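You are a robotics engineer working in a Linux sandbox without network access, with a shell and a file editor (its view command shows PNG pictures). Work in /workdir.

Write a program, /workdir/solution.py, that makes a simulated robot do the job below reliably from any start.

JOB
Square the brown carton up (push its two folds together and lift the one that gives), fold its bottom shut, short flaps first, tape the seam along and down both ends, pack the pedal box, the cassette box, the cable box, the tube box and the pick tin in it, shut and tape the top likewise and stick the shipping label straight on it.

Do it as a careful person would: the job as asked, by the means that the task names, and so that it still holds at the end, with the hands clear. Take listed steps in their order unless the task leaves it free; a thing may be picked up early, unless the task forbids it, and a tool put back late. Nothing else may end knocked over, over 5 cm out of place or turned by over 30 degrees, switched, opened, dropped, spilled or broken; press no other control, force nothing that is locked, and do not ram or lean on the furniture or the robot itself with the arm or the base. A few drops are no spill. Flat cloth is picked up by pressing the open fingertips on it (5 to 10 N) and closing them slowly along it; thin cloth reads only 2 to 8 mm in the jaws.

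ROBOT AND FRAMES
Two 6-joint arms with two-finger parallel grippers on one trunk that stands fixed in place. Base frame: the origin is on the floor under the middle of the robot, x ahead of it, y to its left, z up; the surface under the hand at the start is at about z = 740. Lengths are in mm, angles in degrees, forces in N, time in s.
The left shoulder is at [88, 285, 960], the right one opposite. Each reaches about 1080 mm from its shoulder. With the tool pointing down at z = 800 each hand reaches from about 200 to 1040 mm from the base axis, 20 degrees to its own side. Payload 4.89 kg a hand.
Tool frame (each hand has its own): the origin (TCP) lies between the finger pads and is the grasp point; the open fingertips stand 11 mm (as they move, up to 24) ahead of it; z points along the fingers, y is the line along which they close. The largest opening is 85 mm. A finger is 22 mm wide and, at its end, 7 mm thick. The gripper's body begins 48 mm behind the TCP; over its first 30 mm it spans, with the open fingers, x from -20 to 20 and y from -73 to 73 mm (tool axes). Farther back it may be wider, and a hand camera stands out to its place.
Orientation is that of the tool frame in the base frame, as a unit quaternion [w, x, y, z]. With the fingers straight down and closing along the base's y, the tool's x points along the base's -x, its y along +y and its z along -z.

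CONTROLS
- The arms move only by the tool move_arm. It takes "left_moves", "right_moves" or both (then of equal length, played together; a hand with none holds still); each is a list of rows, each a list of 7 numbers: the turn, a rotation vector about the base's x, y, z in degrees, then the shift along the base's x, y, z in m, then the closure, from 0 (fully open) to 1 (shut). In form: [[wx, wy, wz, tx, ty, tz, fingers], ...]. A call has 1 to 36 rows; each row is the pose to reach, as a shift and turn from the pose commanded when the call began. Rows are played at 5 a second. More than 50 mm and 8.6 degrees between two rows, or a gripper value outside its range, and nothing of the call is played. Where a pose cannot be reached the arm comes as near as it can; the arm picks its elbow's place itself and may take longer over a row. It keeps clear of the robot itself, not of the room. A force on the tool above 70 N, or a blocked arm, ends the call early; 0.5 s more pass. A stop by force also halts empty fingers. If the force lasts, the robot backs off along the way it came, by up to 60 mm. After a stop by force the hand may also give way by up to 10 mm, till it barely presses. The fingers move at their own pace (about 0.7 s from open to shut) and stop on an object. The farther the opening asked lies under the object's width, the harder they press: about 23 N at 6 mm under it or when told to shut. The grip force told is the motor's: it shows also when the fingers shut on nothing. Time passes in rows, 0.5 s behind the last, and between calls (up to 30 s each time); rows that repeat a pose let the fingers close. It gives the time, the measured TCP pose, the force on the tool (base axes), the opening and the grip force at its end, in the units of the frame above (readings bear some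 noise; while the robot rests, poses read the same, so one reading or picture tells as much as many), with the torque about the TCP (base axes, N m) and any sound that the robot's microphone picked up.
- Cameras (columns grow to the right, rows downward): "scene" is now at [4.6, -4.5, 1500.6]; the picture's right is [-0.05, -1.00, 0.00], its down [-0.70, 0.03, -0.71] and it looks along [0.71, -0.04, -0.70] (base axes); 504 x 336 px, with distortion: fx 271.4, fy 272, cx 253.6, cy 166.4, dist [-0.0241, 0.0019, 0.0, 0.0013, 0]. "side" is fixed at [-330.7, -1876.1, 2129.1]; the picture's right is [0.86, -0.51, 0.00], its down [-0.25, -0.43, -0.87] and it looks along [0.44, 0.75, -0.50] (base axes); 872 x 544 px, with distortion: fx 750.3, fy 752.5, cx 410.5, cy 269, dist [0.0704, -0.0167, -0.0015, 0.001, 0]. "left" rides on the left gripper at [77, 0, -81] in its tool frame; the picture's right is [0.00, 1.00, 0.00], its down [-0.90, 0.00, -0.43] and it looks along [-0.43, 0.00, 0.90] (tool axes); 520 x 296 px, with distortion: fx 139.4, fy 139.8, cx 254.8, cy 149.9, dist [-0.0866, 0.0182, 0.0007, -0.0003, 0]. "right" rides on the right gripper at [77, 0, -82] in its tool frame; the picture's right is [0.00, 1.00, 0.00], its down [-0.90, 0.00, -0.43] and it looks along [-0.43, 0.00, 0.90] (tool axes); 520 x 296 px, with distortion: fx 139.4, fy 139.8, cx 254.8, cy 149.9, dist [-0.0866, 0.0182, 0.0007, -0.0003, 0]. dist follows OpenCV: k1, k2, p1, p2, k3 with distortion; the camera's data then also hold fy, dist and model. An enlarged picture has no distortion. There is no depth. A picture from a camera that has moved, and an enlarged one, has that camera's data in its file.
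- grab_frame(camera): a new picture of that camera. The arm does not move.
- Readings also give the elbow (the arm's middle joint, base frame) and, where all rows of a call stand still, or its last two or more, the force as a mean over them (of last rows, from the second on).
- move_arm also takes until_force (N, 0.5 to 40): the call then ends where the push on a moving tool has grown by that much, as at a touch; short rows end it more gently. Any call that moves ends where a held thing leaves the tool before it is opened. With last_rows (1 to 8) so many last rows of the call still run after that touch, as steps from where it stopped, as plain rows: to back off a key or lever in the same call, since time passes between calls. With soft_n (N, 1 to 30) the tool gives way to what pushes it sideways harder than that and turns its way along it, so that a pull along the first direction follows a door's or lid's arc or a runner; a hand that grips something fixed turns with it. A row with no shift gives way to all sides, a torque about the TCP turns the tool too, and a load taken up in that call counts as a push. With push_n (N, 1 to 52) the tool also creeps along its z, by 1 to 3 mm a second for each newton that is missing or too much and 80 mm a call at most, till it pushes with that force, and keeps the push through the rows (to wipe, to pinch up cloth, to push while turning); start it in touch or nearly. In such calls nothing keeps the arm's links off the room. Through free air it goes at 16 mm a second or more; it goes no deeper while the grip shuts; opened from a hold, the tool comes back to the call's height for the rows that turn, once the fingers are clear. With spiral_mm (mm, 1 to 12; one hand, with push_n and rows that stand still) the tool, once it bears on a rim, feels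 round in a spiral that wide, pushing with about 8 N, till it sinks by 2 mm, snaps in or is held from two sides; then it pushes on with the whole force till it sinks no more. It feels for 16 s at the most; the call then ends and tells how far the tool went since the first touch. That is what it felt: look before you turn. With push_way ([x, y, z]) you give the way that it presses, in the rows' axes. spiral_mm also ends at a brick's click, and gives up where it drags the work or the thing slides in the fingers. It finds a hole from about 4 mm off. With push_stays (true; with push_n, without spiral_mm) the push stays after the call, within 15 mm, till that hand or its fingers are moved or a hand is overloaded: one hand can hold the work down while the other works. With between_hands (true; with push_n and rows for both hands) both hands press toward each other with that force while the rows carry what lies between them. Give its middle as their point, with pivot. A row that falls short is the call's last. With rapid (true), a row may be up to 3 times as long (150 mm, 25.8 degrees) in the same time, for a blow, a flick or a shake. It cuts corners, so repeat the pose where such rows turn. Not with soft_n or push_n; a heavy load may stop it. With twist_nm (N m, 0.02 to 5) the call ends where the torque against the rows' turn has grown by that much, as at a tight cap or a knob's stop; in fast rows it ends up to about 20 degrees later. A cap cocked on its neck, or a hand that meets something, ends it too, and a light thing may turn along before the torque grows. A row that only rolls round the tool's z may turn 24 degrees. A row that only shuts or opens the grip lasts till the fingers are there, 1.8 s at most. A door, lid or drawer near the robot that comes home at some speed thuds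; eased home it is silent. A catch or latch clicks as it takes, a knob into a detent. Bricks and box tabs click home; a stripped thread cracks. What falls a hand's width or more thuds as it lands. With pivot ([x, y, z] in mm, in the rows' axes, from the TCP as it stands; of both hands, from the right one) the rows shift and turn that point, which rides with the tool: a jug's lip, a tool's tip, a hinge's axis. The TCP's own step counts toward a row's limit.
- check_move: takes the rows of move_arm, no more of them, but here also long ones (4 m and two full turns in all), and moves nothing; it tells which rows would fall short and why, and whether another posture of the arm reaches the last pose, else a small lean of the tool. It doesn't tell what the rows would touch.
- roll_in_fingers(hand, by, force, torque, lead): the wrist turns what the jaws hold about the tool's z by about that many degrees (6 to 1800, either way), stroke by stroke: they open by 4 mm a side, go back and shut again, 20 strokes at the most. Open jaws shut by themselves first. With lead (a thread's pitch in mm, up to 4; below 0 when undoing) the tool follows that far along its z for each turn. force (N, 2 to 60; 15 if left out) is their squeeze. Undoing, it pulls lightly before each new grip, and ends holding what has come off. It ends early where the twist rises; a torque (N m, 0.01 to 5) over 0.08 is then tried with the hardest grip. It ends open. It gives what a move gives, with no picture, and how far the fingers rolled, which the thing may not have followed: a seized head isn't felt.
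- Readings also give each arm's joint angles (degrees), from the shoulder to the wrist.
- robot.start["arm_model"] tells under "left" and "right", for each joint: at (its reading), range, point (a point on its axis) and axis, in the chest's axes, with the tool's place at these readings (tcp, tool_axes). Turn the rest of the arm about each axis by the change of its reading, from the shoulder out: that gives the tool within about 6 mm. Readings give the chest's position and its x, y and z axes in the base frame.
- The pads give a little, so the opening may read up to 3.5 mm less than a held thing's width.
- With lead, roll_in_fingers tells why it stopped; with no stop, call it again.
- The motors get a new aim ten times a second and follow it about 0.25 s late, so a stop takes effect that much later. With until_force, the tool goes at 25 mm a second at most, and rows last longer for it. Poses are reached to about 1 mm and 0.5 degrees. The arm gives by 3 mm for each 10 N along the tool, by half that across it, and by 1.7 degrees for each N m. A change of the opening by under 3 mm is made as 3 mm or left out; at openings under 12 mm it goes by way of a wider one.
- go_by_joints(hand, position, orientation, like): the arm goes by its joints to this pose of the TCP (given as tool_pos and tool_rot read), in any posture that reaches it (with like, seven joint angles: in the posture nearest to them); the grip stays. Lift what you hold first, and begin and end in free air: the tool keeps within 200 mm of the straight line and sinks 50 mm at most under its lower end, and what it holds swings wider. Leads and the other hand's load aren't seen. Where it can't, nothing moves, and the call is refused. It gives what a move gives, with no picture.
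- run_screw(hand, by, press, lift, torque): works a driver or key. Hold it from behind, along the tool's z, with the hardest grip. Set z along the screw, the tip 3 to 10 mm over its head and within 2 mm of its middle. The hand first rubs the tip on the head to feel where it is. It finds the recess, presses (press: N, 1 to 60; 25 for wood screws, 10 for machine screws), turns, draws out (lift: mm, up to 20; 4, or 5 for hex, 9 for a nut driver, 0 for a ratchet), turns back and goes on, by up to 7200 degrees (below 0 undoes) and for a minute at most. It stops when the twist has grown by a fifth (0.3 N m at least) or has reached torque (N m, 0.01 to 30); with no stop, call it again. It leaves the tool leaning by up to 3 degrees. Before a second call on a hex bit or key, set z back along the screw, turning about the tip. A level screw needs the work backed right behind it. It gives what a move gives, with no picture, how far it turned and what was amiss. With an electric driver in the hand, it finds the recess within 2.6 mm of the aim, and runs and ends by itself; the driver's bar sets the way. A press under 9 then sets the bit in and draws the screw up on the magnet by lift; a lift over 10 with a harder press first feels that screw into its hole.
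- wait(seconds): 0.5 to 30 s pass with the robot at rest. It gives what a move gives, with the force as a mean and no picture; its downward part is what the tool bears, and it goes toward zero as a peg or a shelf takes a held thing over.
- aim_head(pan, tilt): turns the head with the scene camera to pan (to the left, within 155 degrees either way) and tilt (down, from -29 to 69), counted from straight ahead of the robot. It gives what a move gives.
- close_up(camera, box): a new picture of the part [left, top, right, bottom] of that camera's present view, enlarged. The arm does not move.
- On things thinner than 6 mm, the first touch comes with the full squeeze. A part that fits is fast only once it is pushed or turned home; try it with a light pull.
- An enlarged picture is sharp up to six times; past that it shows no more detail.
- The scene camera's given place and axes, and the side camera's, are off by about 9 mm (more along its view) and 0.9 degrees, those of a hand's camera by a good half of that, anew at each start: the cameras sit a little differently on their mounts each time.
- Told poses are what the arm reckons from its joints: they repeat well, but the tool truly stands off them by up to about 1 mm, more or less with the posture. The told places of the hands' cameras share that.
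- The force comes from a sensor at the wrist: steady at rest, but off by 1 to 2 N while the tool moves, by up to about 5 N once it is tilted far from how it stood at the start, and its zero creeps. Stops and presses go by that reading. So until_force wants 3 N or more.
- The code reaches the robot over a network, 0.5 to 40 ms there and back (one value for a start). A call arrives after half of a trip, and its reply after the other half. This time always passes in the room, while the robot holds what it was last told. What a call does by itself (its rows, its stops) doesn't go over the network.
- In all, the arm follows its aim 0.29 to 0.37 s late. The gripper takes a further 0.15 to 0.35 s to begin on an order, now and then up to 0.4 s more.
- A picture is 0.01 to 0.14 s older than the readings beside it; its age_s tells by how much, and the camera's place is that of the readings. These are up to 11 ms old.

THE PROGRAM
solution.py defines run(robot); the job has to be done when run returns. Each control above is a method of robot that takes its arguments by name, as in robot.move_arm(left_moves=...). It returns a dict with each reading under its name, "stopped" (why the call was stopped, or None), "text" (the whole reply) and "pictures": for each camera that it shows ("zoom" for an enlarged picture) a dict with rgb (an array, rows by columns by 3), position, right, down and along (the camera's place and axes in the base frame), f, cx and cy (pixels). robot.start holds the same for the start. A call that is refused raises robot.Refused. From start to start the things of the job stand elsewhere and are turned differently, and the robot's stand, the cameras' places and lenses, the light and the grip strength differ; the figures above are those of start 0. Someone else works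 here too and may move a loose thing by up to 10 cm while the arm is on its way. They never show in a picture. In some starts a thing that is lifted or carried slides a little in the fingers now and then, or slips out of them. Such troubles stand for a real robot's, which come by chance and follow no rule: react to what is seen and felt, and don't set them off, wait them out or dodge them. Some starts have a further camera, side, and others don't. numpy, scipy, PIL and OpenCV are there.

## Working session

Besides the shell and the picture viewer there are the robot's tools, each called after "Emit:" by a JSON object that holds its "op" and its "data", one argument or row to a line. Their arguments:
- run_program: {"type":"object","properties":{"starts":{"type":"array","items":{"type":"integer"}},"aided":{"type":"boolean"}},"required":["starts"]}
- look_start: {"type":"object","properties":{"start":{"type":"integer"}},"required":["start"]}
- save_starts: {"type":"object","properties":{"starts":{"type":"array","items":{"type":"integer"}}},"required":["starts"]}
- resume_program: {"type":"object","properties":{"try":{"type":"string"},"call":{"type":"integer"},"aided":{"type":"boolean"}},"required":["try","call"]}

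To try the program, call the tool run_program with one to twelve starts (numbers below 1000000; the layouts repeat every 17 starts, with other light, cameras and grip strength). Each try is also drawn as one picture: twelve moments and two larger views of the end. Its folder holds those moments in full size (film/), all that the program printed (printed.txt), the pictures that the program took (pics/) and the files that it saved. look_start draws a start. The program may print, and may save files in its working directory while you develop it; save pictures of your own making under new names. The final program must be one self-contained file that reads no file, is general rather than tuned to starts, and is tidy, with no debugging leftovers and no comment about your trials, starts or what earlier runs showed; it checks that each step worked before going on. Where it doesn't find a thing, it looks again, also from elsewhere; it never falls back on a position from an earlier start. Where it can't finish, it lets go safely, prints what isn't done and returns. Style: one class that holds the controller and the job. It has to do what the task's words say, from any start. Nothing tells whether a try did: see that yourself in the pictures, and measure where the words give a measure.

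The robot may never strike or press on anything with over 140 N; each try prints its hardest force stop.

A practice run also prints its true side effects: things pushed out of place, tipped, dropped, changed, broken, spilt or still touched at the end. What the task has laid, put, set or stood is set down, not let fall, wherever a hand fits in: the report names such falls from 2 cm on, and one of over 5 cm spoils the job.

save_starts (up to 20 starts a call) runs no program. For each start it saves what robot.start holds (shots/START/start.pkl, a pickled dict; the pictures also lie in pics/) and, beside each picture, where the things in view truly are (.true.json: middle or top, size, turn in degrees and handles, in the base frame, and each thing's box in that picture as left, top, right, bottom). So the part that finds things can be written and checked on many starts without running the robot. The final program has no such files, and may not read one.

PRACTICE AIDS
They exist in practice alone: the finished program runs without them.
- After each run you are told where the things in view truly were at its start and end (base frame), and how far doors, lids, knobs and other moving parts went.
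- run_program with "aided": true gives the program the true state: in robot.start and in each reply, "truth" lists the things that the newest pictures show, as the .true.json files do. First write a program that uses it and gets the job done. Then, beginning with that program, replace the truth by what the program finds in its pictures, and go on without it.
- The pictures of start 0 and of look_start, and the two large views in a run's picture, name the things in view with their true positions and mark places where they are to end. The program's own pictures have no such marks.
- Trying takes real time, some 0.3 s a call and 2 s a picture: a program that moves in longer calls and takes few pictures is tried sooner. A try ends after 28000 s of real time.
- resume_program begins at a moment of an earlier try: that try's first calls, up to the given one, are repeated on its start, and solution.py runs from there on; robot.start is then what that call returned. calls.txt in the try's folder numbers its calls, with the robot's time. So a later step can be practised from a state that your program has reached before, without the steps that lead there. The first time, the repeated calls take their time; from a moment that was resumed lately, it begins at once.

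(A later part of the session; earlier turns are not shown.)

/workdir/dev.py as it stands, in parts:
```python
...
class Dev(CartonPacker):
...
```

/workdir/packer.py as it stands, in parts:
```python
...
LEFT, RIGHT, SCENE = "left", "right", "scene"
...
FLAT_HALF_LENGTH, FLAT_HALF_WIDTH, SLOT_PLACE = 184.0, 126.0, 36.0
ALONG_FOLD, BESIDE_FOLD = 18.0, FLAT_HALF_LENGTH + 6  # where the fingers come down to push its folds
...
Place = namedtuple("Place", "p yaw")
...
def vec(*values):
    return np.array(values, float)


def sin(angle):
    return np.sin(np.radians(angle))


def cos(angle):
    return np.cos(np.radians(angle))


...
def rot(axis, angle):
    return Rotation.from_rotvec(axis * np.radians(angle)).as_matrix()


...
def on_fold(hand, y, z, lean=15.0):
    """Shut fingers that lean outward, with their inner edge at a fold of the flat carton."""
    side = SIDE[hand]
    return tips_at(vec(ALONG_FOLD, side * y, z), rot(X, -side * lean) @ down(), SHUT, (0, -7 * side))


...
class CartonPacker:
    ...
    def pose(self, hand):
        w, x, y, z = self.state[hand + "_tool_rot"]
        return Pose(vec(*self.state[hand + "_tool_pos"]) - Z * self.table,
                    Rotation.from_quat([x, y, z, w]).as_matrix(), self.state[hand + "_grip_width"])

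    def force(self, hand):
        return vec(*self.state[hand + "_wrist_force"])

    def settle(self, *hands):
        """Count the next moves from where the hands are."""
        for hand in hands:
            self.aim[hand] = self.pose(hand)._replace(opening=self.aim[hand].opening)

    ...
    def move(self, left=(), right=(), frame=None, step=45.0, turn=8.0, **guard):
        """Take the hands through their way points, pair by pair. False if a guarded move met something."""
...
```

Emit:
{"op": "resume_program", "data": {
  "try": "121_start142",
  "call": 75
}}

```text
start 142: the program ran to its end; ended at 80 s after 19 calls; force stops 0; side effects: wj carton right is still touched; wj carton left is still touched; picture: runs/124_start142/film.png
truly, at the start (base frame, mm): pedal box middle [823.0, 439.0, 764.0], turned -84.0 degrees; brown carton inside top [602.0, 55.0, 818.0], turned -71.0 degrees; cassette box middle [733.0, 435.0, 780.0], turned -89.0 degrees; cable box middle [637.0, 440.0, 759.0], turned -83.0 degrees; tube box middle [798.0, 326.0, 762.0], turned 1.0 degrees; pick tin middle [658.0, 326.0, 755.0], turned 7.0 degrees; shipping label middle [697.0, -521.0, 815.0], turned -63.0 degrees; brown carton back bottom flap middle [608.0, -102.0, 751.0], turned to 0.0 degrees (shut 90.0, open 0.0); brown carton right bottom flap middle [623.0, -134.0, 744.0], turned to -0.0 degrees (shut 90.0, open 0.0); brown carton back wall middle [692.0, -73.0, 751.0], turned to 178.0 degrees (shut 90.0, open 0.0); brown carton front bottom flap middle [560.0, 40.0, 742.0], turned to 0.0 degrees (shut 90.0, open 0.0); brown carton right wall middle [703.0, -107.0, 744.0], turned to 2.0 degrees (shut 90.0, open 0.0); brown carton left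 bottom flap middle [552.0, 75.0, 748.0], turned to 0.0 degrees (shut 90.0, open 0.0); brown carton left wall middle [633.0, 102.0, 748.0], turned to 2.0 degrees (shut 90.0, open 0.0); brown carton back top flap middle [776.0, -45.0, 751.0], turned to 0.0 degrees (shut 90.0, open 0.0); brown carton right top flap middle [784.0, -79.0, 744.0], turned to -0.0 degrees (shut 90.0, open 0.0)
truly, at the end (base frame, mm): brown carton middle [695.0, 17.0, 743.0], turned -87.0 degrees; pedal box middle [823.0, 439.0, 764.0], turned -84.0 degrees; brown carton inside top [651.0, 15.0, 819.0], turned -87.0 degrees; cassette box middle [733.0, 435.0, 780.0], turned -89.0 degrees; cable box middle [637.0, 440.0, 759.0], turned -83.0 degrees; tube box middle [798.0, 326.0, 762.0], turned 1.0 degrees; pick tin middle [658.0, 326.0, 755.0], turned 7.0 degrees; shipping label middle [697.0, -521.0, 815.0], turned -63.0 degrees; brown carton left wall middle [690.0, 130.0, 819.0], turned to 90.5 degrees (shut 90.0, open 0.0); brown carton right wall middle [701.0, -94.0, 820.0], turned to 90.5 degrees (shut 90.0, open 0.0); brown carton left top flap middle [775.0, 134.0, 819.0], turned to 0.0 degrees (shut 90.0, open 0.0); brown carton right top flap middle [785.0, -90.0, 820.0], turned to 0.0 degrees (shut 90.0, open 0.0); brown carton left bottom flap middle [605.0, 126.0, 819.0], turned to 0.0 degrees (shut 90.0, open 0.0); brown carton right bottom flap middle [616.0, -98.0, 820.0], turned to 0.0 degrees (shut 90.0, open 0.0); brown carton back wall middle [695.0, 19.0, 896.0], turned to 89.5 degrees (shut 90.0, open 0.0); brown carton front top flap middle [784.0, 21.0, 743.0], turned to 0.1 degrees (shut 90.0, open 0.0)
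truly, parts that move: brown carton back bottom flap turns from 90 (shut) to 0 (open) degrees: 0 at the start, 0 to 0 on the way, 0 at the end; brown carton right bottom flap turns from 90 (shut) to 0 (open) degrees: -0 at the start, -0 to -0 on the way, 0 at the end; brown carton back wall turns from 90 (shut) to 0 (open) degrees: 178 at the start, 89.5 to 178 on the way, 89.5 at the end; brown carton front bottom flap turns from 90 (shut) to 0 (open) degrees: 0 at the start, 0 to 0 on the way, 0 at the end; brown carton right wall turns from 90 (shut) to 0 (open) degrees: 2 at the start, 2 to 90.5 on the way, 90.5 at the end; brown carton left bottom flap turns from 90 (shut) to 0 (open) degrees: 0 at the start, 0 to 0 on the way, 0 at the end; brown carton left wall turns from 90 (shut) to 0 (open) degrees: 2 at the start, 2 to 90.5 on the way, 90.5 at the end; brown carton back top flap turns from 90 (shut) to 0 (open) degrees: 0 at the start, 0 to 0 on the way, 0 at the end
case (739.7, 4, 7)
5:5/-1 8:7/-1 11:12/-1 13.5:14/-2 16:16/1 21:11/-2 26:7/-1 30:6/-2 35:4/-1 38:4/-2 41:5/-1 45:5/-2 48:6/-2 51:5/-1 55:5/-1 65:6/-1 75:7/-0 90:1/0
```

Emit:
{"op": "resume_program", "data": {
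  "try": "121_start142",
  "call": 75
}}

```text
start 142: the program ran to its end; ended at 80 s after 19 calls; force stops 0; side effects: wj carton right is still touched; wj carton left is still touched; picture: runs/125_start142/film.png
truly, at the start (base frame, mm): pedal box middle [823.0, 439.0, 764.0], turned -84.0 degrees; brown carton inside top [602.0, 55.0, 818.0], turned -71.0 degrees; cassette box middle [733.0, 435.0, 780.0], turned -89.0 degrees; cable box middle [637.0, 440.0, 759.0], turned -83.0 degrees; tube box middle [798.0, 326.0, 762.0], turned 1.0 degrees; pick tin middle [658.0, 326.0, 755.0], turned 7.0 degrees; shipping label middle [697.0, -521.0, 815.0], turned -63.0 degrees; brown carton back bottom flap middle [608.0, -102.0, 751.0], turned to 0.0 degrees (shut 90.0, open 0.0); brown carton right bottom flap middle [623.0, -134.0, 744.0], turned to -0.0 degrees (shut 90.0, open 0.0); brown carton back wall middle [692.0, -73.0, 751.0], turned to 178.0 degrees (shut 90.0, open 0.0); brown carton front bottom flap middle [560.0, 40.0, 742.0], turned to 0.0 degrees (shut 90.0, open 0.0); brown carton right wall middle [703.0, -107.0, 744.0], turned to 2.0 degrees (shut 90.0, open 0.0); brown carton left bottom flap middle [552.0, 75.0, 748.0], turned to 0.0 degrees (shut 90.0, open 0.0); brown carton left wall middle [633.0, 102.0, 748.0], turned to 2.0 degrees (shut 90.0, open 0.0); brown carton back top flap middle [776.0, -45.0, 751.0], turned to 0.0 degrees (shut 90.0, open 0.0); brown carton right top flap middle [784.0, -79.0, 744.0], turned to -0.0 degrees (shut 90.0, open 0.0)
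truly, at the end (base frame, mm): brown carton middle [696.0, 17.0, 742.0], turned -87.0 degrees; pedal box middle [823.0, 439.0, 764.0], turned -84.0 degrees; brown carton inside top [651.0, 16.0, 819.0], turned -87.0 degrees; cassette box middle [733.0, 435.0, 780.0], turned -89.0 degrees; cable box middle [637.0, 440.0, 759.0], turned -83.0 degrees; tube box middle [798.0, 326.0, 762.0], turned 1.0 degrees; pick tin middle [658.0, 326.0, 755.0], turned 7.0 degrees; shipping label middle [697.0, -521.0, 815.0], turned -63.0 degrees; brown carton left wall middle [691.0, 130.0, 819.0], turned to 90.5 degrees (shut 90.0, open 0.0); brown carton right wall middle [701.0, -93.0, 819.0], turned to 90.5 degrees (shut 90.0, open 0.0); brown carton left top flap middle [775.0, 134.0, 819.0], turned to 0.0 degrees (shut 90.0, open 0.0); brown carton right top flap middle [786.0, -89.0, 819.0], turned to 0.0 degrees (shut 90.0, open 0.0); brown carton left bottom flap middle [606.0, 126.0, 819.0], turned to 0.0 degrees (shut 90.0, open 0.0); brown carton right bottom flap middle [616.0, -97.0, 819.0], turned to 0.0 degrees (shut 90.0, open 0.0); brown carton back wall middle [696.0, 19.0, 896.0], turned to 89.5 degrees (shut 90.0, open 0.0); brown carton front top flap middle [785.0, 21.0, 742.0], turned to 0.1 degrees (shut 90.0, open 0.0)
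truly, parts that move: brown carton back bottom flap turns from 90 (shut) to 0 (open) degrees: 0 at the start, 0 to 0 on the way, 0 at the end; brown carton right bottom flap turns from 90 (shut) to 0 (open) degrees: -0 at the start, -0 to -0 on the way, 0 at the end; brown carton back wall turns from 90 (shut) to 0 (open) degrees: 178 at the start, 89.5 to 178 on the way, 89.5 at the end; brown carton front bottom flap turns from 90 (shut) to 0 (open) degrees: 0 at the start, 0 to 0 on the way, 0 at the end; brown carton right wall turns from 90 (shut) to 0 (open) degrees: 2 at the start, 2 to 90.5 on the way, 90.5 at the end; brown carton left bottom flap turns from 90 (shut) to 0 (open) degrees: 0 at the start, 0 to 0 on the way, 0 at the end; brown carton left wall turns from 90 (shut) to 0 (open) degrees: 2 at the start, 2 to 90.5 on the way, 90.5 at the end; brown carton back top flap turns from 90 (shut) to 0 (open) degrees: 0 at the start, 0 to 0 on the way, 0 at the end
case (739.7, 5.5, 7)
5:5/-1 8:7/-1 11:12/-1 13.5:14/-2 16:19/-2 21:17/-2 26:15/-2 30:17/-2 35:8/5 38:10/6 41:9/6 45:8/6 48:6/6 51:6/6 55:6/6 65:7/8 75:10/6 90:2/2
```

Emit:
{"op": "resume_program", "data": {
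  "try": "121_start142",
  "call": 75
}}

```text
start 142: the program crashed; ended at 78 s after 17 calls; force stops 0; side effects: wj carton right is still touched; wj carton left is still touched; picture: runs/126_start142/film.png
truly, at the start (base frame, mm): pedal box middle [823.0, 439.0, 764.0], turned -84.0 degrees; brown carton inside top [602.0, 55.0, 818.0], turned -71.0 degrees; cassette box middle [733.0, 435.0, 780.0], turned -89.0 degrees; cable box middle [637.0, 440.0, 759.0], turned -83.0 degrees; tube box middle [798.0, 326.0, 762.0], turned 1.0 degrees; pick tin middle [658.0, 326.0, 755.0], turned 7.0 degrees; shipping label middle [697.0, -521.0, 815.0], turned -63.0 degrees; brown carton back bottom flap middle [608.0, -102.0, 751.0], turned to 0.0 degrees (shut 90.0, open 0.0); brown carton right bottom flap middle [623.0, -134.0, 744.0], turned to -0.0 degrees (shut 90.0, open 0.0); brown carton back wall middle [692.0, -73.0, 751.0], turned to 178.0 degrees (shut 90.0, open 0.0); brown carton front bottom flap middle [560.0, 40.0, 742.0], turned to 0.0 degrees (shut 90.0, open 0.0); brown carton right wall middle [703.0, -107.0, 744.0], turned to 2.0 degrees (shut 90.0, open 0.0); brown carton left bottom flap middle [552.0, 75.0, 748.0], turned to 0.0 degrees (shut 90.0, open 0.0); brown carton left wall middle [633.0, 102.0, 748.0], turned to 2.0 degrees (shut 90.0, open 0.0); brown carton back top flap middle [776.0, -45.0, 751.0], turned to 0.0 degrees (shut 90.0, open 0.0); brown carton right top flap middle [784.0, -79.0, 744.0], turned to -0.0 degrees (shut 90.0, open 0.0)
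truly, at the end (base frame, mm): brown carton middle [692.0, 102.0, 781.0], turned -87.0 degrees; pedal box middle [823.0, 439.0, 764.0], turned -84.0 degrees; brown carton inside top [647.0, 128.0, 853.0], turned -87.0 degrees; cassette box middle [733.0, 435.0, 780.0], turned -89.0 degrees; cable box middle [637.0, 440.0, 759.0], turned -83.0 degrees; tube box middle [798.0, 326.0, 762.0], turned 1.0 degrees; pick tin middle [658.0, 326.0, 755.0], turned 7.0 degrees; shipping label middle [697.0, -521.0, 815.0], turned -63.0 degrees; brown carton left wall middle [691.0, 137.0, 774.0], turned to 2.1 degrees (shut 90.0, open 0.0); brown carton left top flap middle [775.0, 142.0, 774.0], turned to 0.0 degrees (shut 90.0, open 0.0); brown carton right wall middle [701.0, -69.0, 851.0], turned to 2.0 degrees (shut 90.0, open 0.0); brown carton front top flap middle [781.0, 107.0, 781.0], turned to 0.2 degrees (shut 90.0, open 0.0); brown carton right top flap middle [786.0, -65.0, 850.0], turned to 0.0 degrees (shut 90.0, open 0.0); brown carton left bottom flap middle [606.0, 133.0, 774.0], turned to 0.0 degrees (shut 90.0, open 0.0); brown carton back wall middle [700.0, -34.0, 844.0], turned to 178.0 degrees (shut 90.0, open 0.0); brown carton front bottom flap middle [604.0, 98.0, 781.0], turned to 0.1 degrees (shut 90.0, open 0.0)
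truly, parts that move: brown carton back bottom flap turns from 90 (shut) to 0 (open) degrees: 0 at the start, 0 to 0 on the way, 0 at the end; brown carton right bottom flap turns from 90 (shut) to 0 (open) degrees: -0 at the start, -0 to -0 on the way, 0 at the end; brown carton back wall turns from 90 (shut) to 0 (open) degrees: 178 at the start, 178 to 178 on the way, 178 at the end; brown carton front bottom flap turns from 90 (shut) to 0 (open) degrees: 0 at the start, 0 to 0.1 on the way, 0.1 at the end; brown carton right wall turns from 90 (shut) to 0 (open) degrees: 2 at the start, 2 to 2 on the way, 2 at the end; brown carton left bottom flap turns from 90 (shut) to 0 (open) degrees: 0 at the start, 0 to 0 on the way, 0 at the end; brown carton left wall turns from 90 (shut) to 0 (open) degrees: 2 at the start, 2 to 2.1 on the way, 2.1 at the end; brown carton back top flap turns from 90 (shut) to 0 (open) degrees: 0 at the start, 0 to 0 on the way, 0 at the end
case (739.7, 7, 7)
Traceback (most recent call last):
  File "solution.py", line 17, in run
    ok=s.move([on_fold(LEFT, y, zl + 14 * (sin(lean) - sin(15)), lean)],[on_fold(RIGHT, y, zr-5 + 148 * sin(angle), np.interp(angle, (35, 90), (15, 60)))],flat,step=10)
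  File "/workdir/packer.py", line 999, in move
    stopped = self.send({hand: path[first:first + 36] for hand, path in paths.items()}, guard)
  File "/workdir/packer.py", line 1027, in send
    raise RuntimeError("a pose is out of reach")
RuntimeError: a pose is out of reach
```

Emit:
{"op": "resume_program", "data": {
  "try": "121_start142",
  "call": 75
}}

```text
start 142: the program ran to its end; ended at 80 s after 19 calls; force stops 0; side effects: wj carton left is still touched; picture: runs/127_start142/film.png
truly, at the start (base frame, mm): pedal box middle [823.0, 439.0, 764.0], turned -84.0 degrees; brown carton inside top [602.0, 55.0, 818.0], turned -71.0 degrees; cassette box middle [733.0, 435.0, 780.0], turned -89.0 degrees; cable box middle [637.0, 440.0, 759.0], turned -83.0 degrees; tube box middle [798.0, 326.0, 762.0], turned 1.0 degrees; pick tin middle [658.0, 326.0, 755.0], turned 7.0 degrees; shipping label middle [697.0, -521.0, 815.0], turned -63.0 degrees; brown carton back bottom flap middle [608.0, -102.0, 751.0], turned to 0.0 degrees (shut 90.0, open 0.0); brown carton right bottom flap middle [623.0, -134.0, 744.0], turned to -0.0 degrees (shut 90.0, open 0.0); brown carton back wall middle [692.0, -73.0, 751.0], turned to 178.0 degrees (shut 90.0, open 0.0); brown carton front bottom flap middle [560.0, 40.0, 742.0], turned to 0.0 degrees (shut 90.0, open 0.0); brown carton right wall middle [703.0, -107.0, 744.0], turned to 2.0 degrees (shut 90.0, open 0.0); brown carton left bottom flap middle [552.0, 75.0, 748.0], turned to 0.0 degrees (shut 90.0, open 0.0); brown carton left wall middle [633.0, 102.0, 748.0], turned to 2.0 degrees (shut 90.0, open 0.0); brown carton back top flap middle [776.0, -45.0, 751.0], turned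 to 0.0 degrees (shut 90.0, open 0.0); brown carton right top flap middle [784.0, -79.0, 744.0], turned to -0.0 degrees (shut 90.0, open 0.0)
truly, at the end (base frame, mm): brown carton middle [694.0, 65.0, 742.0], turned -88.0 degrees; pedal box middle [823.0, 439.0, 764.0], turned -84.0 degrees; brown carton inside top [649.0, 64.0, 818.0], turned -88.0 degrees; cassette box middle [733.0, 435.0, 780.0], turned -89.0 degrees; cable box middle [637.0, 440.0, 759.0], turned -83.0 degrees; tube box middle [798.0, 326.0, 762.0], turned 1.0 degrees; pick tin middle [658.0, 326.0, 755.0], turned 7.0 degrees; shipping label middle [697.0, -521.0, 815.0], turned -63.0 degrees; brown carton left wall middle [693.0, 100.0, 748.0], turned to 2.0 degrees (shut 90.0, open 0.0); brown carton left top flap middle [778.0, 104.0, 748.0], turned to 0.0 degrees (shut 90.0, open 0.0); brown carton front top flap middle [783.0, 69.0, 742.0], turned to 0.1 degrees (shut 90.0, open 0.0); brown carton left bottom flap middle [608.0, 97.0, 748.0], turned to 0.0 degrees (shut 90.0, open 0.0); brown carton front bottom flap middle [605.0, 62.0, 742.0], turned to 0.1 degrees (shut 90.0, open 0.0); brown carton back wall middle [699.0, -84.0, 751.0], turned to 178.0 degrees (shut 90.0, open 0.0); brown carton right wall middle [701.0, -120.0, 744.0], turned to 2.0 degrees (shut 90.0, open 0.0); brown carton back top flap middle [788.0, -81.0, 751.0], turned to 0.0 degrees (shut 90.0, open 0.0)
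truly, parts that move: brown carton back bottom flap turns from 90 (shut) to 0 (open) degrees: 0 at the start, 0 to 0 on the way, 0 at the end; brown carton right bottom flap turns from 90 (shut) to 0 (open) degrees: -0 at the start, -0 to -0 on the way, 0 at the end; brown carton back wall turns from 90 (shut) to 0 (open) degrees: 178 at the start, 178 to 178 on the way, 178 at the end; brown carton front bottom flap turns from 90 (shut) to 0 (open) degrees: 0 at the start, 0 to 0.1 on the way, 0.1 at the end; brown carton right wall turns from 90 (shut) to 0 (open) degrees: 2 at the start, 2 to 2 on the way, 2 at the end; brown carton left bottom flap turns from 90 (shut) to 0 (open) degrees: 0 at the start, 0 to 0 on the way, 0 at the end; brown carton left wall turns from 90 (shut) to 0 (open) degrees: 2 at the start, 2 to 2 on the way, 2 at the end; brown carton back top flap turns from 90 (shut) to 0 (open) degrees: 0 at the start, 0 to 0 on the way, 0 at the end
case (739.7, 8.5, 7)
5:-0/-0 8:0/-0 11:-0/0 13.5:1/1 16:0/1 21:-0/1 26:-0/0 30:0/0 35:0/1 38:1/2 41:1/2 45:1/2 48:-0/1 51:1/2 55:0/1 65:1/2 75:1/3 90:1/3
```

Emit:
{"op": "resume_program", "data": {
  "try": "121_start142",
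  "call": 75
}}

```text
start 142: the program crashed; ended at 79 s after 17 calls; force stops 0; side effects: wj carton right is still touched; wj carton back is still touched; wj carton left is still touched; picture: runs/128_start142/film.png
truly, at the start (base frame, mm): pedal box middle [823.0, 439.0, 764.0], turned -84.0 degrees; brown carton inside top [602.0, 55.0, 818.0], turned -71.0 degrees; cassette box middle [733.0, 435.0, 780.0], turned -89.0 degrees; cable box middle [637.0, 440.0, 759.0], turned -83.0 degrees; tube box middle [798.0, 326.0, 762.0], turned 1.0 degrees; pick tin middle [658.0, 326.0, 755.0], turned 7.0 degrees; shipping label middle [697.0, -521.0, 815.0], turned -63.0 degrees; brown carton back bottom flap middle [608.0, -102.0, 751.0], turned to 0.0 degrees (shut 90.0, open 0.0); brown carton right bottom flap middle [623.0, -134.0, 744.0], turned to -0.0 degrees (shut 90.0, open 0.0); brown carton back wall middle [692.0, -73.0, 751.0], turned to 178.0 degrees (shut 90.0, open 0.0); brown carton front bottom flap middle [560.0, 40.0, 742.0], turned to 0.0 degrees (shut 90.0, open 0.0); brown carton right wall middle [703.0, -107.0, 744.0], turned to 2.0 degrees (shut 90.0, open 0.0); brown carton left bottom flap middle [552.0, 75.0, 748.0], turned to 0.0 degrees (shut 90.0, open 0.0); brown carton left wall middle [633.0, 102.0, 748.0], turned to 2.0 degrees (shut 90.0, open 0.0); brown carton back top flap middle [776.0, -45.0, 751.0], turned to 0.0 degrees (shut 90.0, open 0.0); brown carton right top flap middle [784.0, -79.0, 744.0], turned to -0.0 degrees (shut 90.0, open 0.0)
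truly, at the end (base frame, mm): brown carton middle [693.0, 98.0, 781.0], turned -87.0 degrees; pedal box middle [823.0, 439.0, 764.0], turned -84.0 degrees; brown carton inside top [647.0, 124.0, 853.0], turned -87.0 degrees; cassette box middle [733.0, 435.0, 780.0], turned -89.0 degrees; cable box middle [637.0, 440.0, 759.0], turned -83.0 degrees; tube box middle [798.0, 326.0, 762.0], turned 1.0 degrees; pick tin middle [658.0, 326.0, 755.0], turned 7.0 degrees; shipping label middle [697.0, -521.0, 815.0], turned -63.0 degrees; brown carton left wall middle [691.0, 133.0, 775.0], turned to 2.1 degrees (shut 90.0, open 0.0); brown carton left top flap middle [776.0, 138.0, 774.0], turned to 0.0 degrees (shut 90.0, open 0.0); brown carton right wall middle [702.0, -73.0, 852.0], turned to 2.0 degrees (shut 90.0, open 0.0); brown carton front top flap middle [782.0, 103.0, 781.0], turned to 0.1 degrees (shut 90.0, open 0.0); brown carton right top flap middle [787.0, -68.0, 851.0], turned to 0.0 degrees (shut 90.0, open 0.0); brown carton left bottom flap middle [606.0, 129.0, 775.0], turned to 0.0 degrees (shut 90.0, open 0.0); brown carton back wall middle [700.0, -38.0, 845.0], turned to 178.0 degrees (shut 90.0, open 0.0); brown carton right bottom flap middle [617.0, -77.0, 852.0], turned to 0.0 degrees (shut 90.0, open 0.0)
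truly, parts that move: brown carton back bottom flap turns from 90 (shut) to 0 (open) degrees: 0 at the start, 0 to 0 on the way, 0 at the end; brown carton right bottom flap turns from 90 (shut) to 0 (open) degrees: -0 at the start, -0 to -0 on the way, 0 at the end; brown carton back wall turns from 90 (shut) to 0 (open) degrees: 178 at the start, 177.9 to 178 on the way, 178 at the end; brown carton front bottom flap turns from 90 (shut) to 0 (open) degrees: 0 at the start, 0 to 0 on the way, 0 at the end; brown carton right wall turns from 90 (shut) to 0 (open) degrees: 2 at the start, 2 to 2.1 on the way, 2 at the end; brown carton left bottom flap turns from 90 (shut) to 0 (open) degrees: 0 at the start, 0 to 0 on the way, 0 at the end; brown carton left wall turns from 90 (shut) to 0 (open) degrees: 2 at the start, 2 to 2.1 on the way, 2.1 at the end; brown carton back top flap turns from 90 (shut) to 0 (open) degrees: 0 at the start, 0 to 0 on the way, 0 at the end
case (739.7, 4, 10)
Traceback (most recent call last):
  File "solution.py", line 17, in run
    ok=s.move([on_fold(LEFT, y, zl + 14 * (sin(lean) - sin(15)), lean)],[on_fold(RIGHT, y, zr-5 + 148 * sin(angle), np.interp(angle, (35, 90), (15, 60)))],flat,step=10)
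  File "/workdir/packer.py", line 999, in move
    stopped = self.send({hand: path[first:first + 36] for hand, path in paths.items()}, guard)
  File "/workdir/packer.py", line 1027, in send
    raise RuntimeError("a pose is out of reach")
RuntimeError: a pose is out of reach
```

Emit:
{"op": "resume_program", "data": {
  "try": "121_start142",
  "call": 75
}}

```text
start 142: the program ran to its end; ended at 80 s after 19 calls; force stops 0; side effects: wj carton right is still touched; wj carton left is still touched; picture: runs/129_start142/film.png
truly, at the start (base frame, mm): pedal box middle [823.0, 439.0, 764.0], turned -84.0 degrees; brown carton inside top [602.0, 55.0, 818.0], turned -71.0 degrees; cassette box middle [733.0, 435.0, 780.0], turned -89.0 degrees; cable box middle [637.0, 440.0, 759.0], turned -83.0 degrees; tube box middle [798.0, 326.0, 762.0], turned 1.0 degrees; pick tin middle [658.0, 326.0, 755.0], turned 7.0 degrees; shipping label middle [697.0, -521.0, 815.0], turned -63.0 degrees; brown carton back bottom flap middle [608.0, -102.0, 751.0], turned to 0.0 degrees (shut 90.0, open 0.0); brown carton right bottom flap middle [623.0, -134.0, 744.0], turned to -0.0 degrees (shut 90.0, open 0.0); brown carton back wall middle [692.0, -73.0, 751.0], turned to 178.0 degrees (shut 90.0, open 0.0); brown carton front bottom flap middle [560.0, 40.0, 742.0], turned to 0.0 degrees (shut 90.0, open 0.0); brown carton right wall middle [703.0, -107.0, 744.0], turned to 2.0 degrees (shut 90.0, open 0.0); brown carton left bottom flap middle [552.0, 75.0, 748.0], turned to 0.0 degrees (shut 90.0, open 0.0); brown carton left wall middle [633.0, 102.0, 748.0], turned to 2.0 degrees (shut 90.0, open 0.0); brown carton back top flap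 middle [776.0, -45.0, 751.0], turned to 0.0 degrees (shut 90.0, open 0.0); brown carton right top flap middle [784.0, -79.0, 744.0], turned to -0.0 degrees (shut 90.0, open 0.0)
truly, at the end (base frame, mm): brown carton middle [696.0, 16.0, 742.0], turned -87.0 degrees; pedal box middle [823.0, 439.0, 764.0], turned -84.0 degrees; brown carton inside top [651.0, 14.0, 819.0], turned -87.0 degrees; cassette box middle [733.0, 435.0, 780.0], turned -89.0 degrees; cable box middle [637.0, 440.0, 759.0], turned -83.0 degrees; tube box middle [798.0, 326.0, 762.0], turned 1.0 degrees; pick tin middle [658.0, 326.0, 755.0], turned 7.0 degrees; shipping label middle [697.0, -521.0, 815.0], turned -63.0 degrees; brown carton left wall middle [689.0, 129.0, 819.0], turned to 90.9 degrees (shut 90.0, open 0.0); brown carton right wall middle [701.0, -94.0, 820.0], turned to 90.9 degrees (shut 90.0, open 0.0); brown carton left top flap middle [774.0, 134.0, 819.0], turned to 0.0 degrees (shut 90.0, open 0.0); brown carton right top flap middle [786.0, -89.0, 819.0], turned to 0.0 degrees (shut 90.0, open 0.0); brown carton left bottom flap middle [605.0, 125.0, 819.0], turned to 0.0 degrees (shut 90.0, open 0.0); brown carton right bottom flap middle [617.0, -99.0, 819.0], turned to 0.0 degrees (shut 90.0, open 0.0); brown carton back wall middle [695.0, 19.0, 896.0], turned to 89.1 degrees (shut 90.0, open 0.0); brown carton front top flap middle [784.0, 21.0, 742.0], turned to 0.1 degrees (shut 90.0, open 0.0)
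truly, parts that move: brown carton back bottom flap turns from 90 (shut) to 0 (open) degrees: 0 at the start, 0 to 0 on the way, 0 at the end; brown carton right bottom flap turns from 90 (shut) to 0 (open) degrees: -0 at the start, -0 to -0 on the way, 0 at the end; brown carton back wall turns from 90 (shut) to 0 (open) degrees: 178 at the start, 89.1 to 178 on the way, 89.1 at the end; brown carton front bottom flap turns from 90 (shut) to 0 (open) degrees: 0 at the start, 0 to 0 on the way, 0 at the end; brown carton right wall turns from 90 (shut) to 0 (open) degrees: 2 at the start, 2 to 90.9 on the way, 90.9 at the end; brown carton left bottom flap turns from 90 (shut) to 0 (open) degrees: 0 at the start, 0 to 0 on the way, 0 at the end; brown carton left wall turns from 90 (shut) to 0 (open) degrees: 2 at the start, 2 to 90.9 on the way, 90.9 at the end; brown carton back top flap turns from 90 (shut) to 0 (open) degrees: 0 at the start, 0 to 0 on the way, 0 at the end
case (737.5, 4, 7)
5:9/2 8:13/2 11:17/2 13.5:20/2 16:20/3 21:17/2 26:12/2 30:10/2 35:8/2 38:7/0 41:8/3 45:7/3 48:6/2 51:4/0 55:3/-1 65:2/-1 75:2/1 90:2/2
```

```bash
cd /workdir && cp tmp/solution_121.py solution.py && cat tmp/flatset.py | head -60; grep -n "def grooves" -A8 src/1_head.py; grep -n "def climb" -A22 src/1_head.py; grep -n "def at(" -A6 src/1_head.py;  grep -n "def same_place" -A6 src/1_head.py
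```

```text
"""flat carton pictures with truth, and the picture of the first hold"""
import sys,re; sys.path.insert(0,'/workdir/tools')
from off import *
def cases():
    out=[]
    for f in sorted(glob.glob('/workdir/runs/*/notes.txt')):
        d=os.path.dirname(f); r=os.path.basename(d); L=open(f).read().split('\n')
        if not os.path.exists(d+'/state0.pkl'): continue
        ks=[i for i,l in enumerate(L) if 'flat err' in l]
        if not ks: continue
        i=ks[-1]; g=[l for l in L[:i] if 'glance flat' in l and '(' in l][-2:]
        if len(g)<2: continue
        num=lambda l: vec(*map(float,re.search(r'\(([^)]*)\)',l)[1].split(',')))
        n=[int(l[1:l.index(']')]) for l in g]
        out.append(dict(run=r,calls=n,err=num(L[i]),est=num(g[0]),fit=float(g[0].split()[-1])))
    return out
if __name__=='__main__':
    for c in cases()[-6:]: print(c)
    print(len(cases()), sorted(c['fit'] for c in cases()))
494:def grooves(grey):
495-    """How much darker thin lines are than what lies beside them."""
496-    return cv2.morphologyEx(blur(np.log(grey + 8), 0.6), cv2.MORPH_BLACKHAT, np.ones((9, 9)))
497-
498-
499-def hsv(rgb):
500-    return np.moveaxis(cv2.cvtColor(blur(rgb, 0.7), cv2.COLOR_RGB2HSV), -1, 0)
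501-
502-
199:def climb(score, start, steps, halvings=4):
200-    """The nearest peak of a score, by a pattern search."""
201-    best, steps = vec(*start), vec(*steps)
202-    top = score(best)
203-    for _ in range(halvings + 1):
204-        for _ in range(30):
205-            trials = [best + sign * step for step in np.diag(steps) for sign in (1, -1)]
206-            scores = [score(trial) for trial in trials]
207-            if max(scores) <= top:
208-                break
209-            best, top = trials[int(np.argmax(scores))], max(scores)
210-        steps = steps / 2
211-    return best, top
212-
213-
214-# ------------------------------------------------------------------ poses in the carton's own frame
215-
216-def on_fold(hand, y, z, lean=15.0):
217-    """Shut fingers that lean outward, with their inner edge at a fold of the flat carton."""
218-    side = SIDE[hand]
219-    return tips_at(vec(ALONG_FOLD, side * y, z), rot(X, -side * lean) @ down(), SHUT, (0, -7 * side))
220-
221-
115:def at(place, points):
116-    """Points of a thing's own frame in the base frame."""
117-    return place.p + np.asarray(points, float) @ rot(Z, place.yaw).T
118-
119-
120-def shifted(pose, shift):
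121-    return pose._replace(p=pose.p + shift)
149:def same_place(a, b):
150-    return distance(a, b) < 7 and abs(wrap(a.yaw - b.yaw, 180)) < 4
151-
152-
153-def reachable(hand, point, height, R=np.eye(3)):
154-    """A point at this height over another, drawn toward the shoulder as far as a hand turned so needs it."""
155-    away = (point - R[:, 2] * WRIST_BACK - SHOULDER[hand]) * vec(1, 1, 0)
```

```bash
cd /workdir && echo 0 > tmp/counter && cat > solution.py <<'E'
import sys; sys.path.insert(0,"/workdir")
from dev import *
FINE=(5,8,11,13.5,16,21,26,30,35,38,41,45); COARSE=(8,16,26,35,45)
CASES=[(738.4,FINE),(739.7,COARSE),(737.5,COARSE),(739.0,COARSE)]
def flat_from(s):
    L,R=s.pose(LEFT),s.pose(RIGHT); a,b=on_fold(LEFT,BESIDE_FOLD,7),on_fold(RIGHT,BESIDE_FOLD,7)
    d=L.p-R.p; yaw=np.degrees(np.arctan2(-d[0],d[1])); m=(L.p+R.p)/2-rot(Z,yaw)@((a.p+b.p)/2)
    print('poses',L.p-a.p,R.p-b.p,s.force(LEFT),s.force(RIGHT))
    return Place(vec(*m[:2],0),yaw)
def run(robot):
    k=int(open('/workdir/tmp/counter').read()); open('/workdir/tmp/counter','w').write(str(k+1))
    table,angles=CASES[k]; zl,zr=4,7; print('case',CASES[k])
    s=Dev(robot); flat=flat_from(s); s.table=table; s.settle(LEFT,RIGHT)
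    s.move([on_fold(LEFT, y, zl) for y in (BESIDE_FOLD, FLAT_HALF_LENGTH - 2)],
                  [on_fold(RIGHT, y, zr) for y in (BESIDE_FOLD, FLAT_HALF_LENGTH - 2)], flat, step=4)
    A=(2,8,16,26,35,45,55,65,75,90); S=(2,4,8,4,2,1.5,1,0,0,0); out=[f'in:{s.force(LEFT)[1]:.0f}']
    for angle in angles:
        y, lean = FLAT_HALF_LENGTH - 74 * (1 - cos(angle)) - np.interp(angle,A,S), np.interp(angle, (45, 85), (15, 40))
        ok=s.move([on_fold(LEFT, y, zl + 14 * (sin(lean) - sin(15)), lean)],[on_fold(RIGHT, y, zr-5 + 148 * sin(angle), np.interp(angle, (35, 90), (15, 60)))],flat,step=10)
        out.append(f'{angle}:{s.force(LEFT)[1]:.0f}/{s.force(LEFT)[2]:.0f}')
    print(' '.join(out))
E
```

```text
(no output)
```

Emit:
{"op": "resume_program", "data": {
  "try": "121_start142",
  "call": 75
}}

```text
start 142: the program ran to its end; ended at 74 s after 13 calls; force stops 0; side effects: wj carton right is still touched; wj carton left is still touched; wj carton back is still touched; picture: runs/130_start142/film.png
truly, at the start (base frame, mm): pedal box middle [823.0, 439.0, 764.0], turned -84.0 degrees; brown carton inside top [602.0, 55.0, 818.0], turned -71.0 degrees; cassette box middle [733.0, 435.0, 780.0], turned -89.0 degrees; cable box middle [637.0, 440.0, 759.0], turned -83.0 degrees; tube box middle [798.0, 326.0, 762.0], turned 1.0 degrees; pick tin middle [658.0, 326.0, 755.0], turned 7.0 degrees; shipping label middle [697.0, -521.0, 815.0], turned -63.0 degrees; brown carton back bottom flap middle [608.0, -102.0, 751.0], turned to 0.0 degrees (shut 90.0, open 0.0); brown carton right bottom flap middle [623.0, -134.0, 744.0], turned to -0.0 degrees (shut 90.0, open 0.0); brown carton back wall middle [692.0, -73.0, 751.0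], turned to 178.0 degrees (shut 90.0, open 0.0); brown carton front bottom flap middle [560.0, 40.0, 742.0], turned to 0.0 degrees (shut 90.0, open 0.0); brown carton right wall middle [703.0, -107.0, 744.0], turned to 2.0 degrees (shut 90.0, open 0.0); brown carton left bottom flap middle [552.0, 75.0, 748.0], turned to 0.0 degrees (shut 90.0, open 0.0); brown carton left wall middle [633.0, 102.0, 748.0], turned to 2.0 degrees (shut 90.0, open 0.0); brown carton back top flap middle [776.0, -45.0, 751.0], turned to 0.0 degrees (shut 90.0, open 0.0); brown carton right top flap middle [784.0, -79.0, 744.0], turned to -0.0 degrees (shut 90.0, open 0.0)
truly, at the end (base frame, mm): brown carton middle [693.0, 71.0, 742.0], turned -87.0 degrees; pedal box middle [823.0, 439.0, 764.0], turned -84.0 degrees; brown carton inside top [649.0, 69.0, 818.0], turned -87.0 degrees; cassette box middle [733.0, 435.0, 780.0], turned -89.0 degrees; cable box middle [637.0, 440.0, 759.0], turned -83.0 degrees; tube box middle [798.0, 326.0, 762.0], turned 1.0 degrees; pick tin middle [658.0, 326.0, 755.0], turned 7.0 degrees; shipping label middle [697.0, -521.0, 815.0], turned -63.0 degrees; brown carton left wall middle [690.0, 130.0, 798.0], turned to 45.0 degrees (shut 90.0, open 0.0); brown carton left top flap middle [775.0, 134.0, 798.0], turned to 0.0 degrees (shut 90.0, open 0.0); brown carton right wall middle [702.0, -93.0, 795.0], turned to 45.0 degrees (shut 90.0, open 0.0); brown carton right top flap middle [787.0, -88.0, 795.0], turned to 0.0 degrees (shut 90.0, open 0.0); brown carton left bottom flap middle [605.0, 125.0, 798.0], turned to 0.0 degrees (shut 90.0, open 0.0); brown carton back wall middle [699.0, -34.0, 852.0], turned to 135.0 degrees (shut 90.0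, open 0.0); brown carton front top flap middle [782.0, 76.0, 742.0], turned to 0.1 degrees (shut 90.0, open 0.0); brown carton right bottom flap middle [617.0, -97.0, 795.0], turned to 0.0 degrees (shut 90.0, open 0.0)
truly, parts that move: brown carton back bottom flap turns from 90 (shut) to 0 (open) degrees: 0 at the start, 0 to 0 on the way, 0 at the end; brown carton right bottom flap turns from 90 (shut) to 0 (open) degrees: -0 at the start, -0 to -0 on the way, 0 at the end; brown carton back wall turns from 90 (shut) to 0 (open) degrees: 178 at the start, 135 to 178 on the way, 135 at the end; brown carton front bottom flap turns from 90 (shut) to 0 (open) degrees: 0 at the start, 0 to 0 on the way, 0 at the end; brown carton right wall turns from 90 (shut) to 0 (open) degrees: 2 at the start, 2 to 45 on the way, 45 at the end; brown carton left bottom flap turns from 90 (shut) to 0 (open) degrees: 0 at the start, 0 to 0 on the way, 0 at the end; brown carton left wall turns from 90 (shut) to 0 (open) degrees: 2 at the start, 2 to 45 on the way, 45 at the end; brown carton back top flap turns from 90 (shut) to 0 (open) degrees: 0 at the start, 0 to 0 on the way, 0 at the end
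case (738.4, (5, 8, 11, 13.5, 16, 21, 26, 30, 35, 38, 41, 45))
poses [689.3  19.4  -1.7] [709.   20.4  -1.6] [-0.2 -0.5  0.5] [-0.4 -1.7  0. ]
in:7 5:9/-0 8:13/-1 11:15/-0 13.5:20/-0 16:24/-1 21:22/-1 26:20/-0 30:23/-0 35:26/0 38:7/-0 41:7/0 45:6/0
```

Emit:
{"op": "resume_program", "data": {
  "try": "121_start142",
  "call": 75
}}

```text
start 142: the program ran to its end; ended at 69 s after 6 calls; force stops 0; side effects: wj carton right is still touched; wj carton back is still touched; wj carton left is still touched; picture: runs/131_start142/film.png
truly, at the start (base frame, mm): pedal box middle [823.0, 439.0, 764.0], turned -84.0 degrees; brown carton inside top [602.0, 55.0, 818.0], turned -71.0 degrees; cassette box middle [733.0, 435.0, 780.0], turned -89.0 degrees; cable box middle [637.0, 440.0, 759.0], turned -83.0 degrees; tube box middle [798.0, 326.0, 762.0], turned 1.0 degrees; pick tin middle [658.0, 326.0, 755.0], turned 7.0 degrees; shipping label middle [697.0, -521.0, 815.0], turned -63.0 degrees; brown carton back bottom flap middle [608.0, -102.0, 751.0], turned to 0.0 degrees (shut 90.0, open 0.0); brown carton right bottom flap middle [623.0, -134.0, 744.0], turned to -0.0 degrees (shut 90.0, open 0.0); brown carton back wall middle [692.0, -73.0, 751.0], turned to 178.0 degrees (shut 90.0, open 0.0); brown carton front bottom flap middle [560.0, 40.0, 742.0], turned to 0.0 degrees (shut 90.0, open 0.0); brown carton right wall middle [703.0, -107.0, 744.0], turned to 2.0 degrees (shut 90.0, open 0.0); brown carton left bottom flap middle [552.0, 75.0, 748.0], turned to 0.0 degrees (shut 90.0, open 0.0); brown carton left wall middle [633.0, 102.0, 748.0], turned to 2.0 degrees (shut 90.0, open 0.0); brown carton back top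 flap middle [776.0, -45.0, 751.0], turned to 0.0 degrees (shut 90.0, open 0.0); brown carton right top flap middle [784.0, -79.0, 744.0], turned to -0.0 degrees (shut 90.0, open 0.0)
truly, at the end (base frame, mm): brown carton middle [693.0, 71.0, 742.0], turned -87.0 degrees; pedal box middle [823.0, 439.0, 764.0], turned -84.0 degrees; brown carton inside top [648.0, 69.0, 819.0], turned -87.0 degrees; cassette box middle [733.0, 435.0, 780.0], turned -89.0 degrees; cable box middle [637.0, 440.0, 759.0], turned -83.0 degrees; tube box middle [798.0, 326.0, 762.0], turned 1.0 degrees; pick tin middle [658.0, 326.0, 755.0], turned 7.0 degrees; shipping label middle [697.0, -521.0, 815.0], turned -63.0 degrees; brown carton left wall middle [690.0, 128.0, 797.0], turned to 44.0 degrees (shut 90.0, open 0.0); brown carton left top flap middle [775.0, 133.0, 797.0], turned to 0.0 degrees (shut 90.0, open 0.0); brown carton right wall middle [702.0, -94.0, 794.0], turned to 44.0 degrees (shut 90.0, open 0.0); brown carton right top flap middle [786.0, -89.0, 794.0], turned to 0.0 degrees (shut 90.0, open 0.0); brown carton back wall middle [699.0, -37.0, 850.0], turned to 136.0 degrees (shut 90.0, open 0.0); brown carton left bottom flap middle [605.0, 124.0, 797.0], turned to 0.0 degrees (shut 90.0, open 0.0); brown carton front top flap middle [781.0, 76.0, 742.0], turned to 0.1 degrees (shut 90.0, open 0.0); brown carton back top flap middle [787.0, -32.0, 850.0], turned to 0.0 degrees (shut 90.0, open 0.0)
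truly, parts that move: brown carton back bottom flap turns from 90 (shut) to 0 (open) degrees: 0 at the start, 0 to 0 on the way, 0 at the end; brown carton right bottom flap turns from 90 (shut) to 0 (open) degrees: -0 at the start, -0 to -0 on the way, 0 at the end; brown carton back wall turns from 90 (shut) to 0 (open) degrees: 178 at the start, 136 to 178 on the way, 136 at the end; brown carton front bottom flap turns from 90 (shut) to 0 (open) degrees: 0 at the start, 0 to 0 on the way, 0 at the end; brown carton right wall turns from 90 (shut) to 0 (open) degrees: 2 at the start, 2 to 44 on the way, 44 at the end; brown carton left bottom flap turns from 90 (shut) to 0 (open) degrees: 0 at the start, 0 to 0 on the way, 0 at the end; brown carton left wall turns from 90 (shut) to 0 (open) degrees: 2 at the start, 2 to 44 on the way, 44 at the end; brown carton back top flap turns from 90 (shut) to 0 (open) degrees: 0 at the start, 0 to 0 on the way, 0 at the end
case (739.7, (8, 16, 26, 35, 45))
poses [689.3  19.4  -1.7] [709.   20.4  -1.6] [-0.2 -0.5  0.5] [-0.4 -1.7  0. ]
in:2 8:8/-1 16:15/-1 26:8/-1 35:4/-2 45:5/-1
```

Emit:
{"op": "resume_program", "data": {
  "try": "121_start142",
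  "call": 75
}}

```text
start 142: the program ran to its end; ended at 69 s after 6 calls; force stops 0; side effects: wj carton left is still touched; wj carton back is still touched; picture: runs/132_start142/film.png
truly, at the start (base frame, mm): pedal box middle [823.0, 439.0, 764.0], turned -84.0 degrees; brown carton inside top [602.0, 55.0, 818.0], turned -71.0 degrees; cassette box middle [733.0, 435.0, 780.0], turned -89.0 degrees; cable box middle [637.0, 440.0, 759.0], turned -83.0 degrees; tube box middle [798.0, 326.0, 762.0], turned 1.0 degrees; pick tin middle [658.0, 326.0, 755.0], turned 7.0 degrees; shipping label middle [697.0, -521.0, 815.0], turned -63.0 degrees; brown carton back bottom flap middle [608.0, -102.0, 751.0], turned to 0.0 degrees (shut 90.0, open 0.0); brown carton right bottom flap middle [623.0, -134.0, 744.0], turned to -0.0 degrees (shut 90.0, open 0.0); brown carton back wall middle [692.0, -73.0, 751.0], turned to 178.0 degrees (shut 90.0, open 0.0); brown carton front bottom flap middle [560.0, 40.0, 742.0], turned to 0.0 degrees (shut 90.0, open 0.0); brown carton right wall middle [703.0, -107.0, 744.0], turned to 2.0 degrees (shut 90.0, open 0.0); brown carton left bottom flap middle [552.0, 75.0, 748.0], turned to 0.0 degrees (shut 90.0, open 0.0); brown carton left wall middle [633.0, 102.0, 748.0], turned to 2.0 degrees (shut 90.0, open 0.0); brown carton back top flap middle [776.0, -45.0, 751.0], turned to 0.0 degrees (shut 90.0, open 0.0); brown carton right top flap middle [784.0, -79.0, 744.0], turned to -0.0 degrees (shut 90.0, open 0.0)
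truly, at the end (base frame, mm): brown carton middle [693.0, 72.0, 742.0], turned -87.0 degrees; pedal box middle [823.0, 439.0, 764.0], turned -84.0 degrees; brown carton inside top [649.0, 70.0, 818.0], turned -87.0 degrees; cassette box middle [733.0, 435.0, 780.0], turned -89.0 degrees; cable box middle [637.0, 440.0, 759.0], turned -83.0 degrees; tube box middle [798.0, 326.0, 762.0], turned 1.0 degrees; pick tin middle [658.0, 326.0, 755.0], turned 7.0 degrees; shipping label middle [697.0, -521.0, 815.0], turned -63.0 degrees; brown carton left wall middle [690.0, 130.0, 798.0], turned to 44.9 degrees (shut 90.0, open 0.0); brown carton left top flap middle [775.0, 135.0, 798.0], turned to 0.0 degrees (shut 90.0, open 0.0); brown carton right wall middle [702.0, -92.0, 795.0], turned to 44.9 degrees (shut 90.0, open 0.0); brown carton right top flap middle [786.0, -88.0, 795.0], turned to 0.0 degrees (shut 90.0, open 0.0); brown carton left bottom flap middle [605.0, 126.0, 798.0], turned to 0.0 degrees (shut 90.0, open 0.0); brown carton back wall middle [699.0, -34.0, 851.0], turned to 135.1 degrees (shut 90.0, open 0.0); brown carton front top flap middle [782.0, 77.0, 742.0], turned to 0.1 degrees (shut 90.0, open 0.0); brown carton right bottom flap middle [617.0, -97.0, 795.0], turned to 0.0 degrees (shut 90.0, open 0.0)
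truly, parts that move: brown carton back bottom flap turns from 90 (shut) to 0 (open) degrees: 0 at the start, 0 to 0 on the way, 0 at the end; brown carton right bottom flap turns from 90 (shut) to 0 (open) degrees: -0 at the start, -0 to -0 on the way, 0 at the end; brown carton back wall turns from 90 (shut) to 0 (open) degrees: 178 at the start, 135.1 to 178 on the way, 135.1 at the end; brown carton front bottom flap turns from 90 (shut) to 0 (open) degrees: 0 at the start, 0 to 0 on the way, 0 at the end; brown carton right wall turns from 90 (shut) to 0 (open) degrees: 2 at the start, 2 to 44.9 on the way, 44.9 at the end; brown carton left bottom flap turns from 90 (shut) to 0 (open) degrees: 0 at the start, 0 to 0 on the way, 0 at the end; brown carton left wall turns from 90 (shut) to 0 (open) degrees: 2 at the start, 2 to 44.9 on the way, 44.9 at the end; brown carton back top flap turns from 90 (shut) to 0 (open) degrees: 0 at the start, 0 to 0 on the way, 0 at the end
case (737.5, (8, 16, 26, 35, 45))
poses [689.3  19.4  -1.7] [709.   20.4  -1.6] [-0.2 -0.5  0.5] [-0.4 -1.7  0. ]
in:7 8:13/2 16:21/3 26:12/2 35:8/1 45:7/4
```

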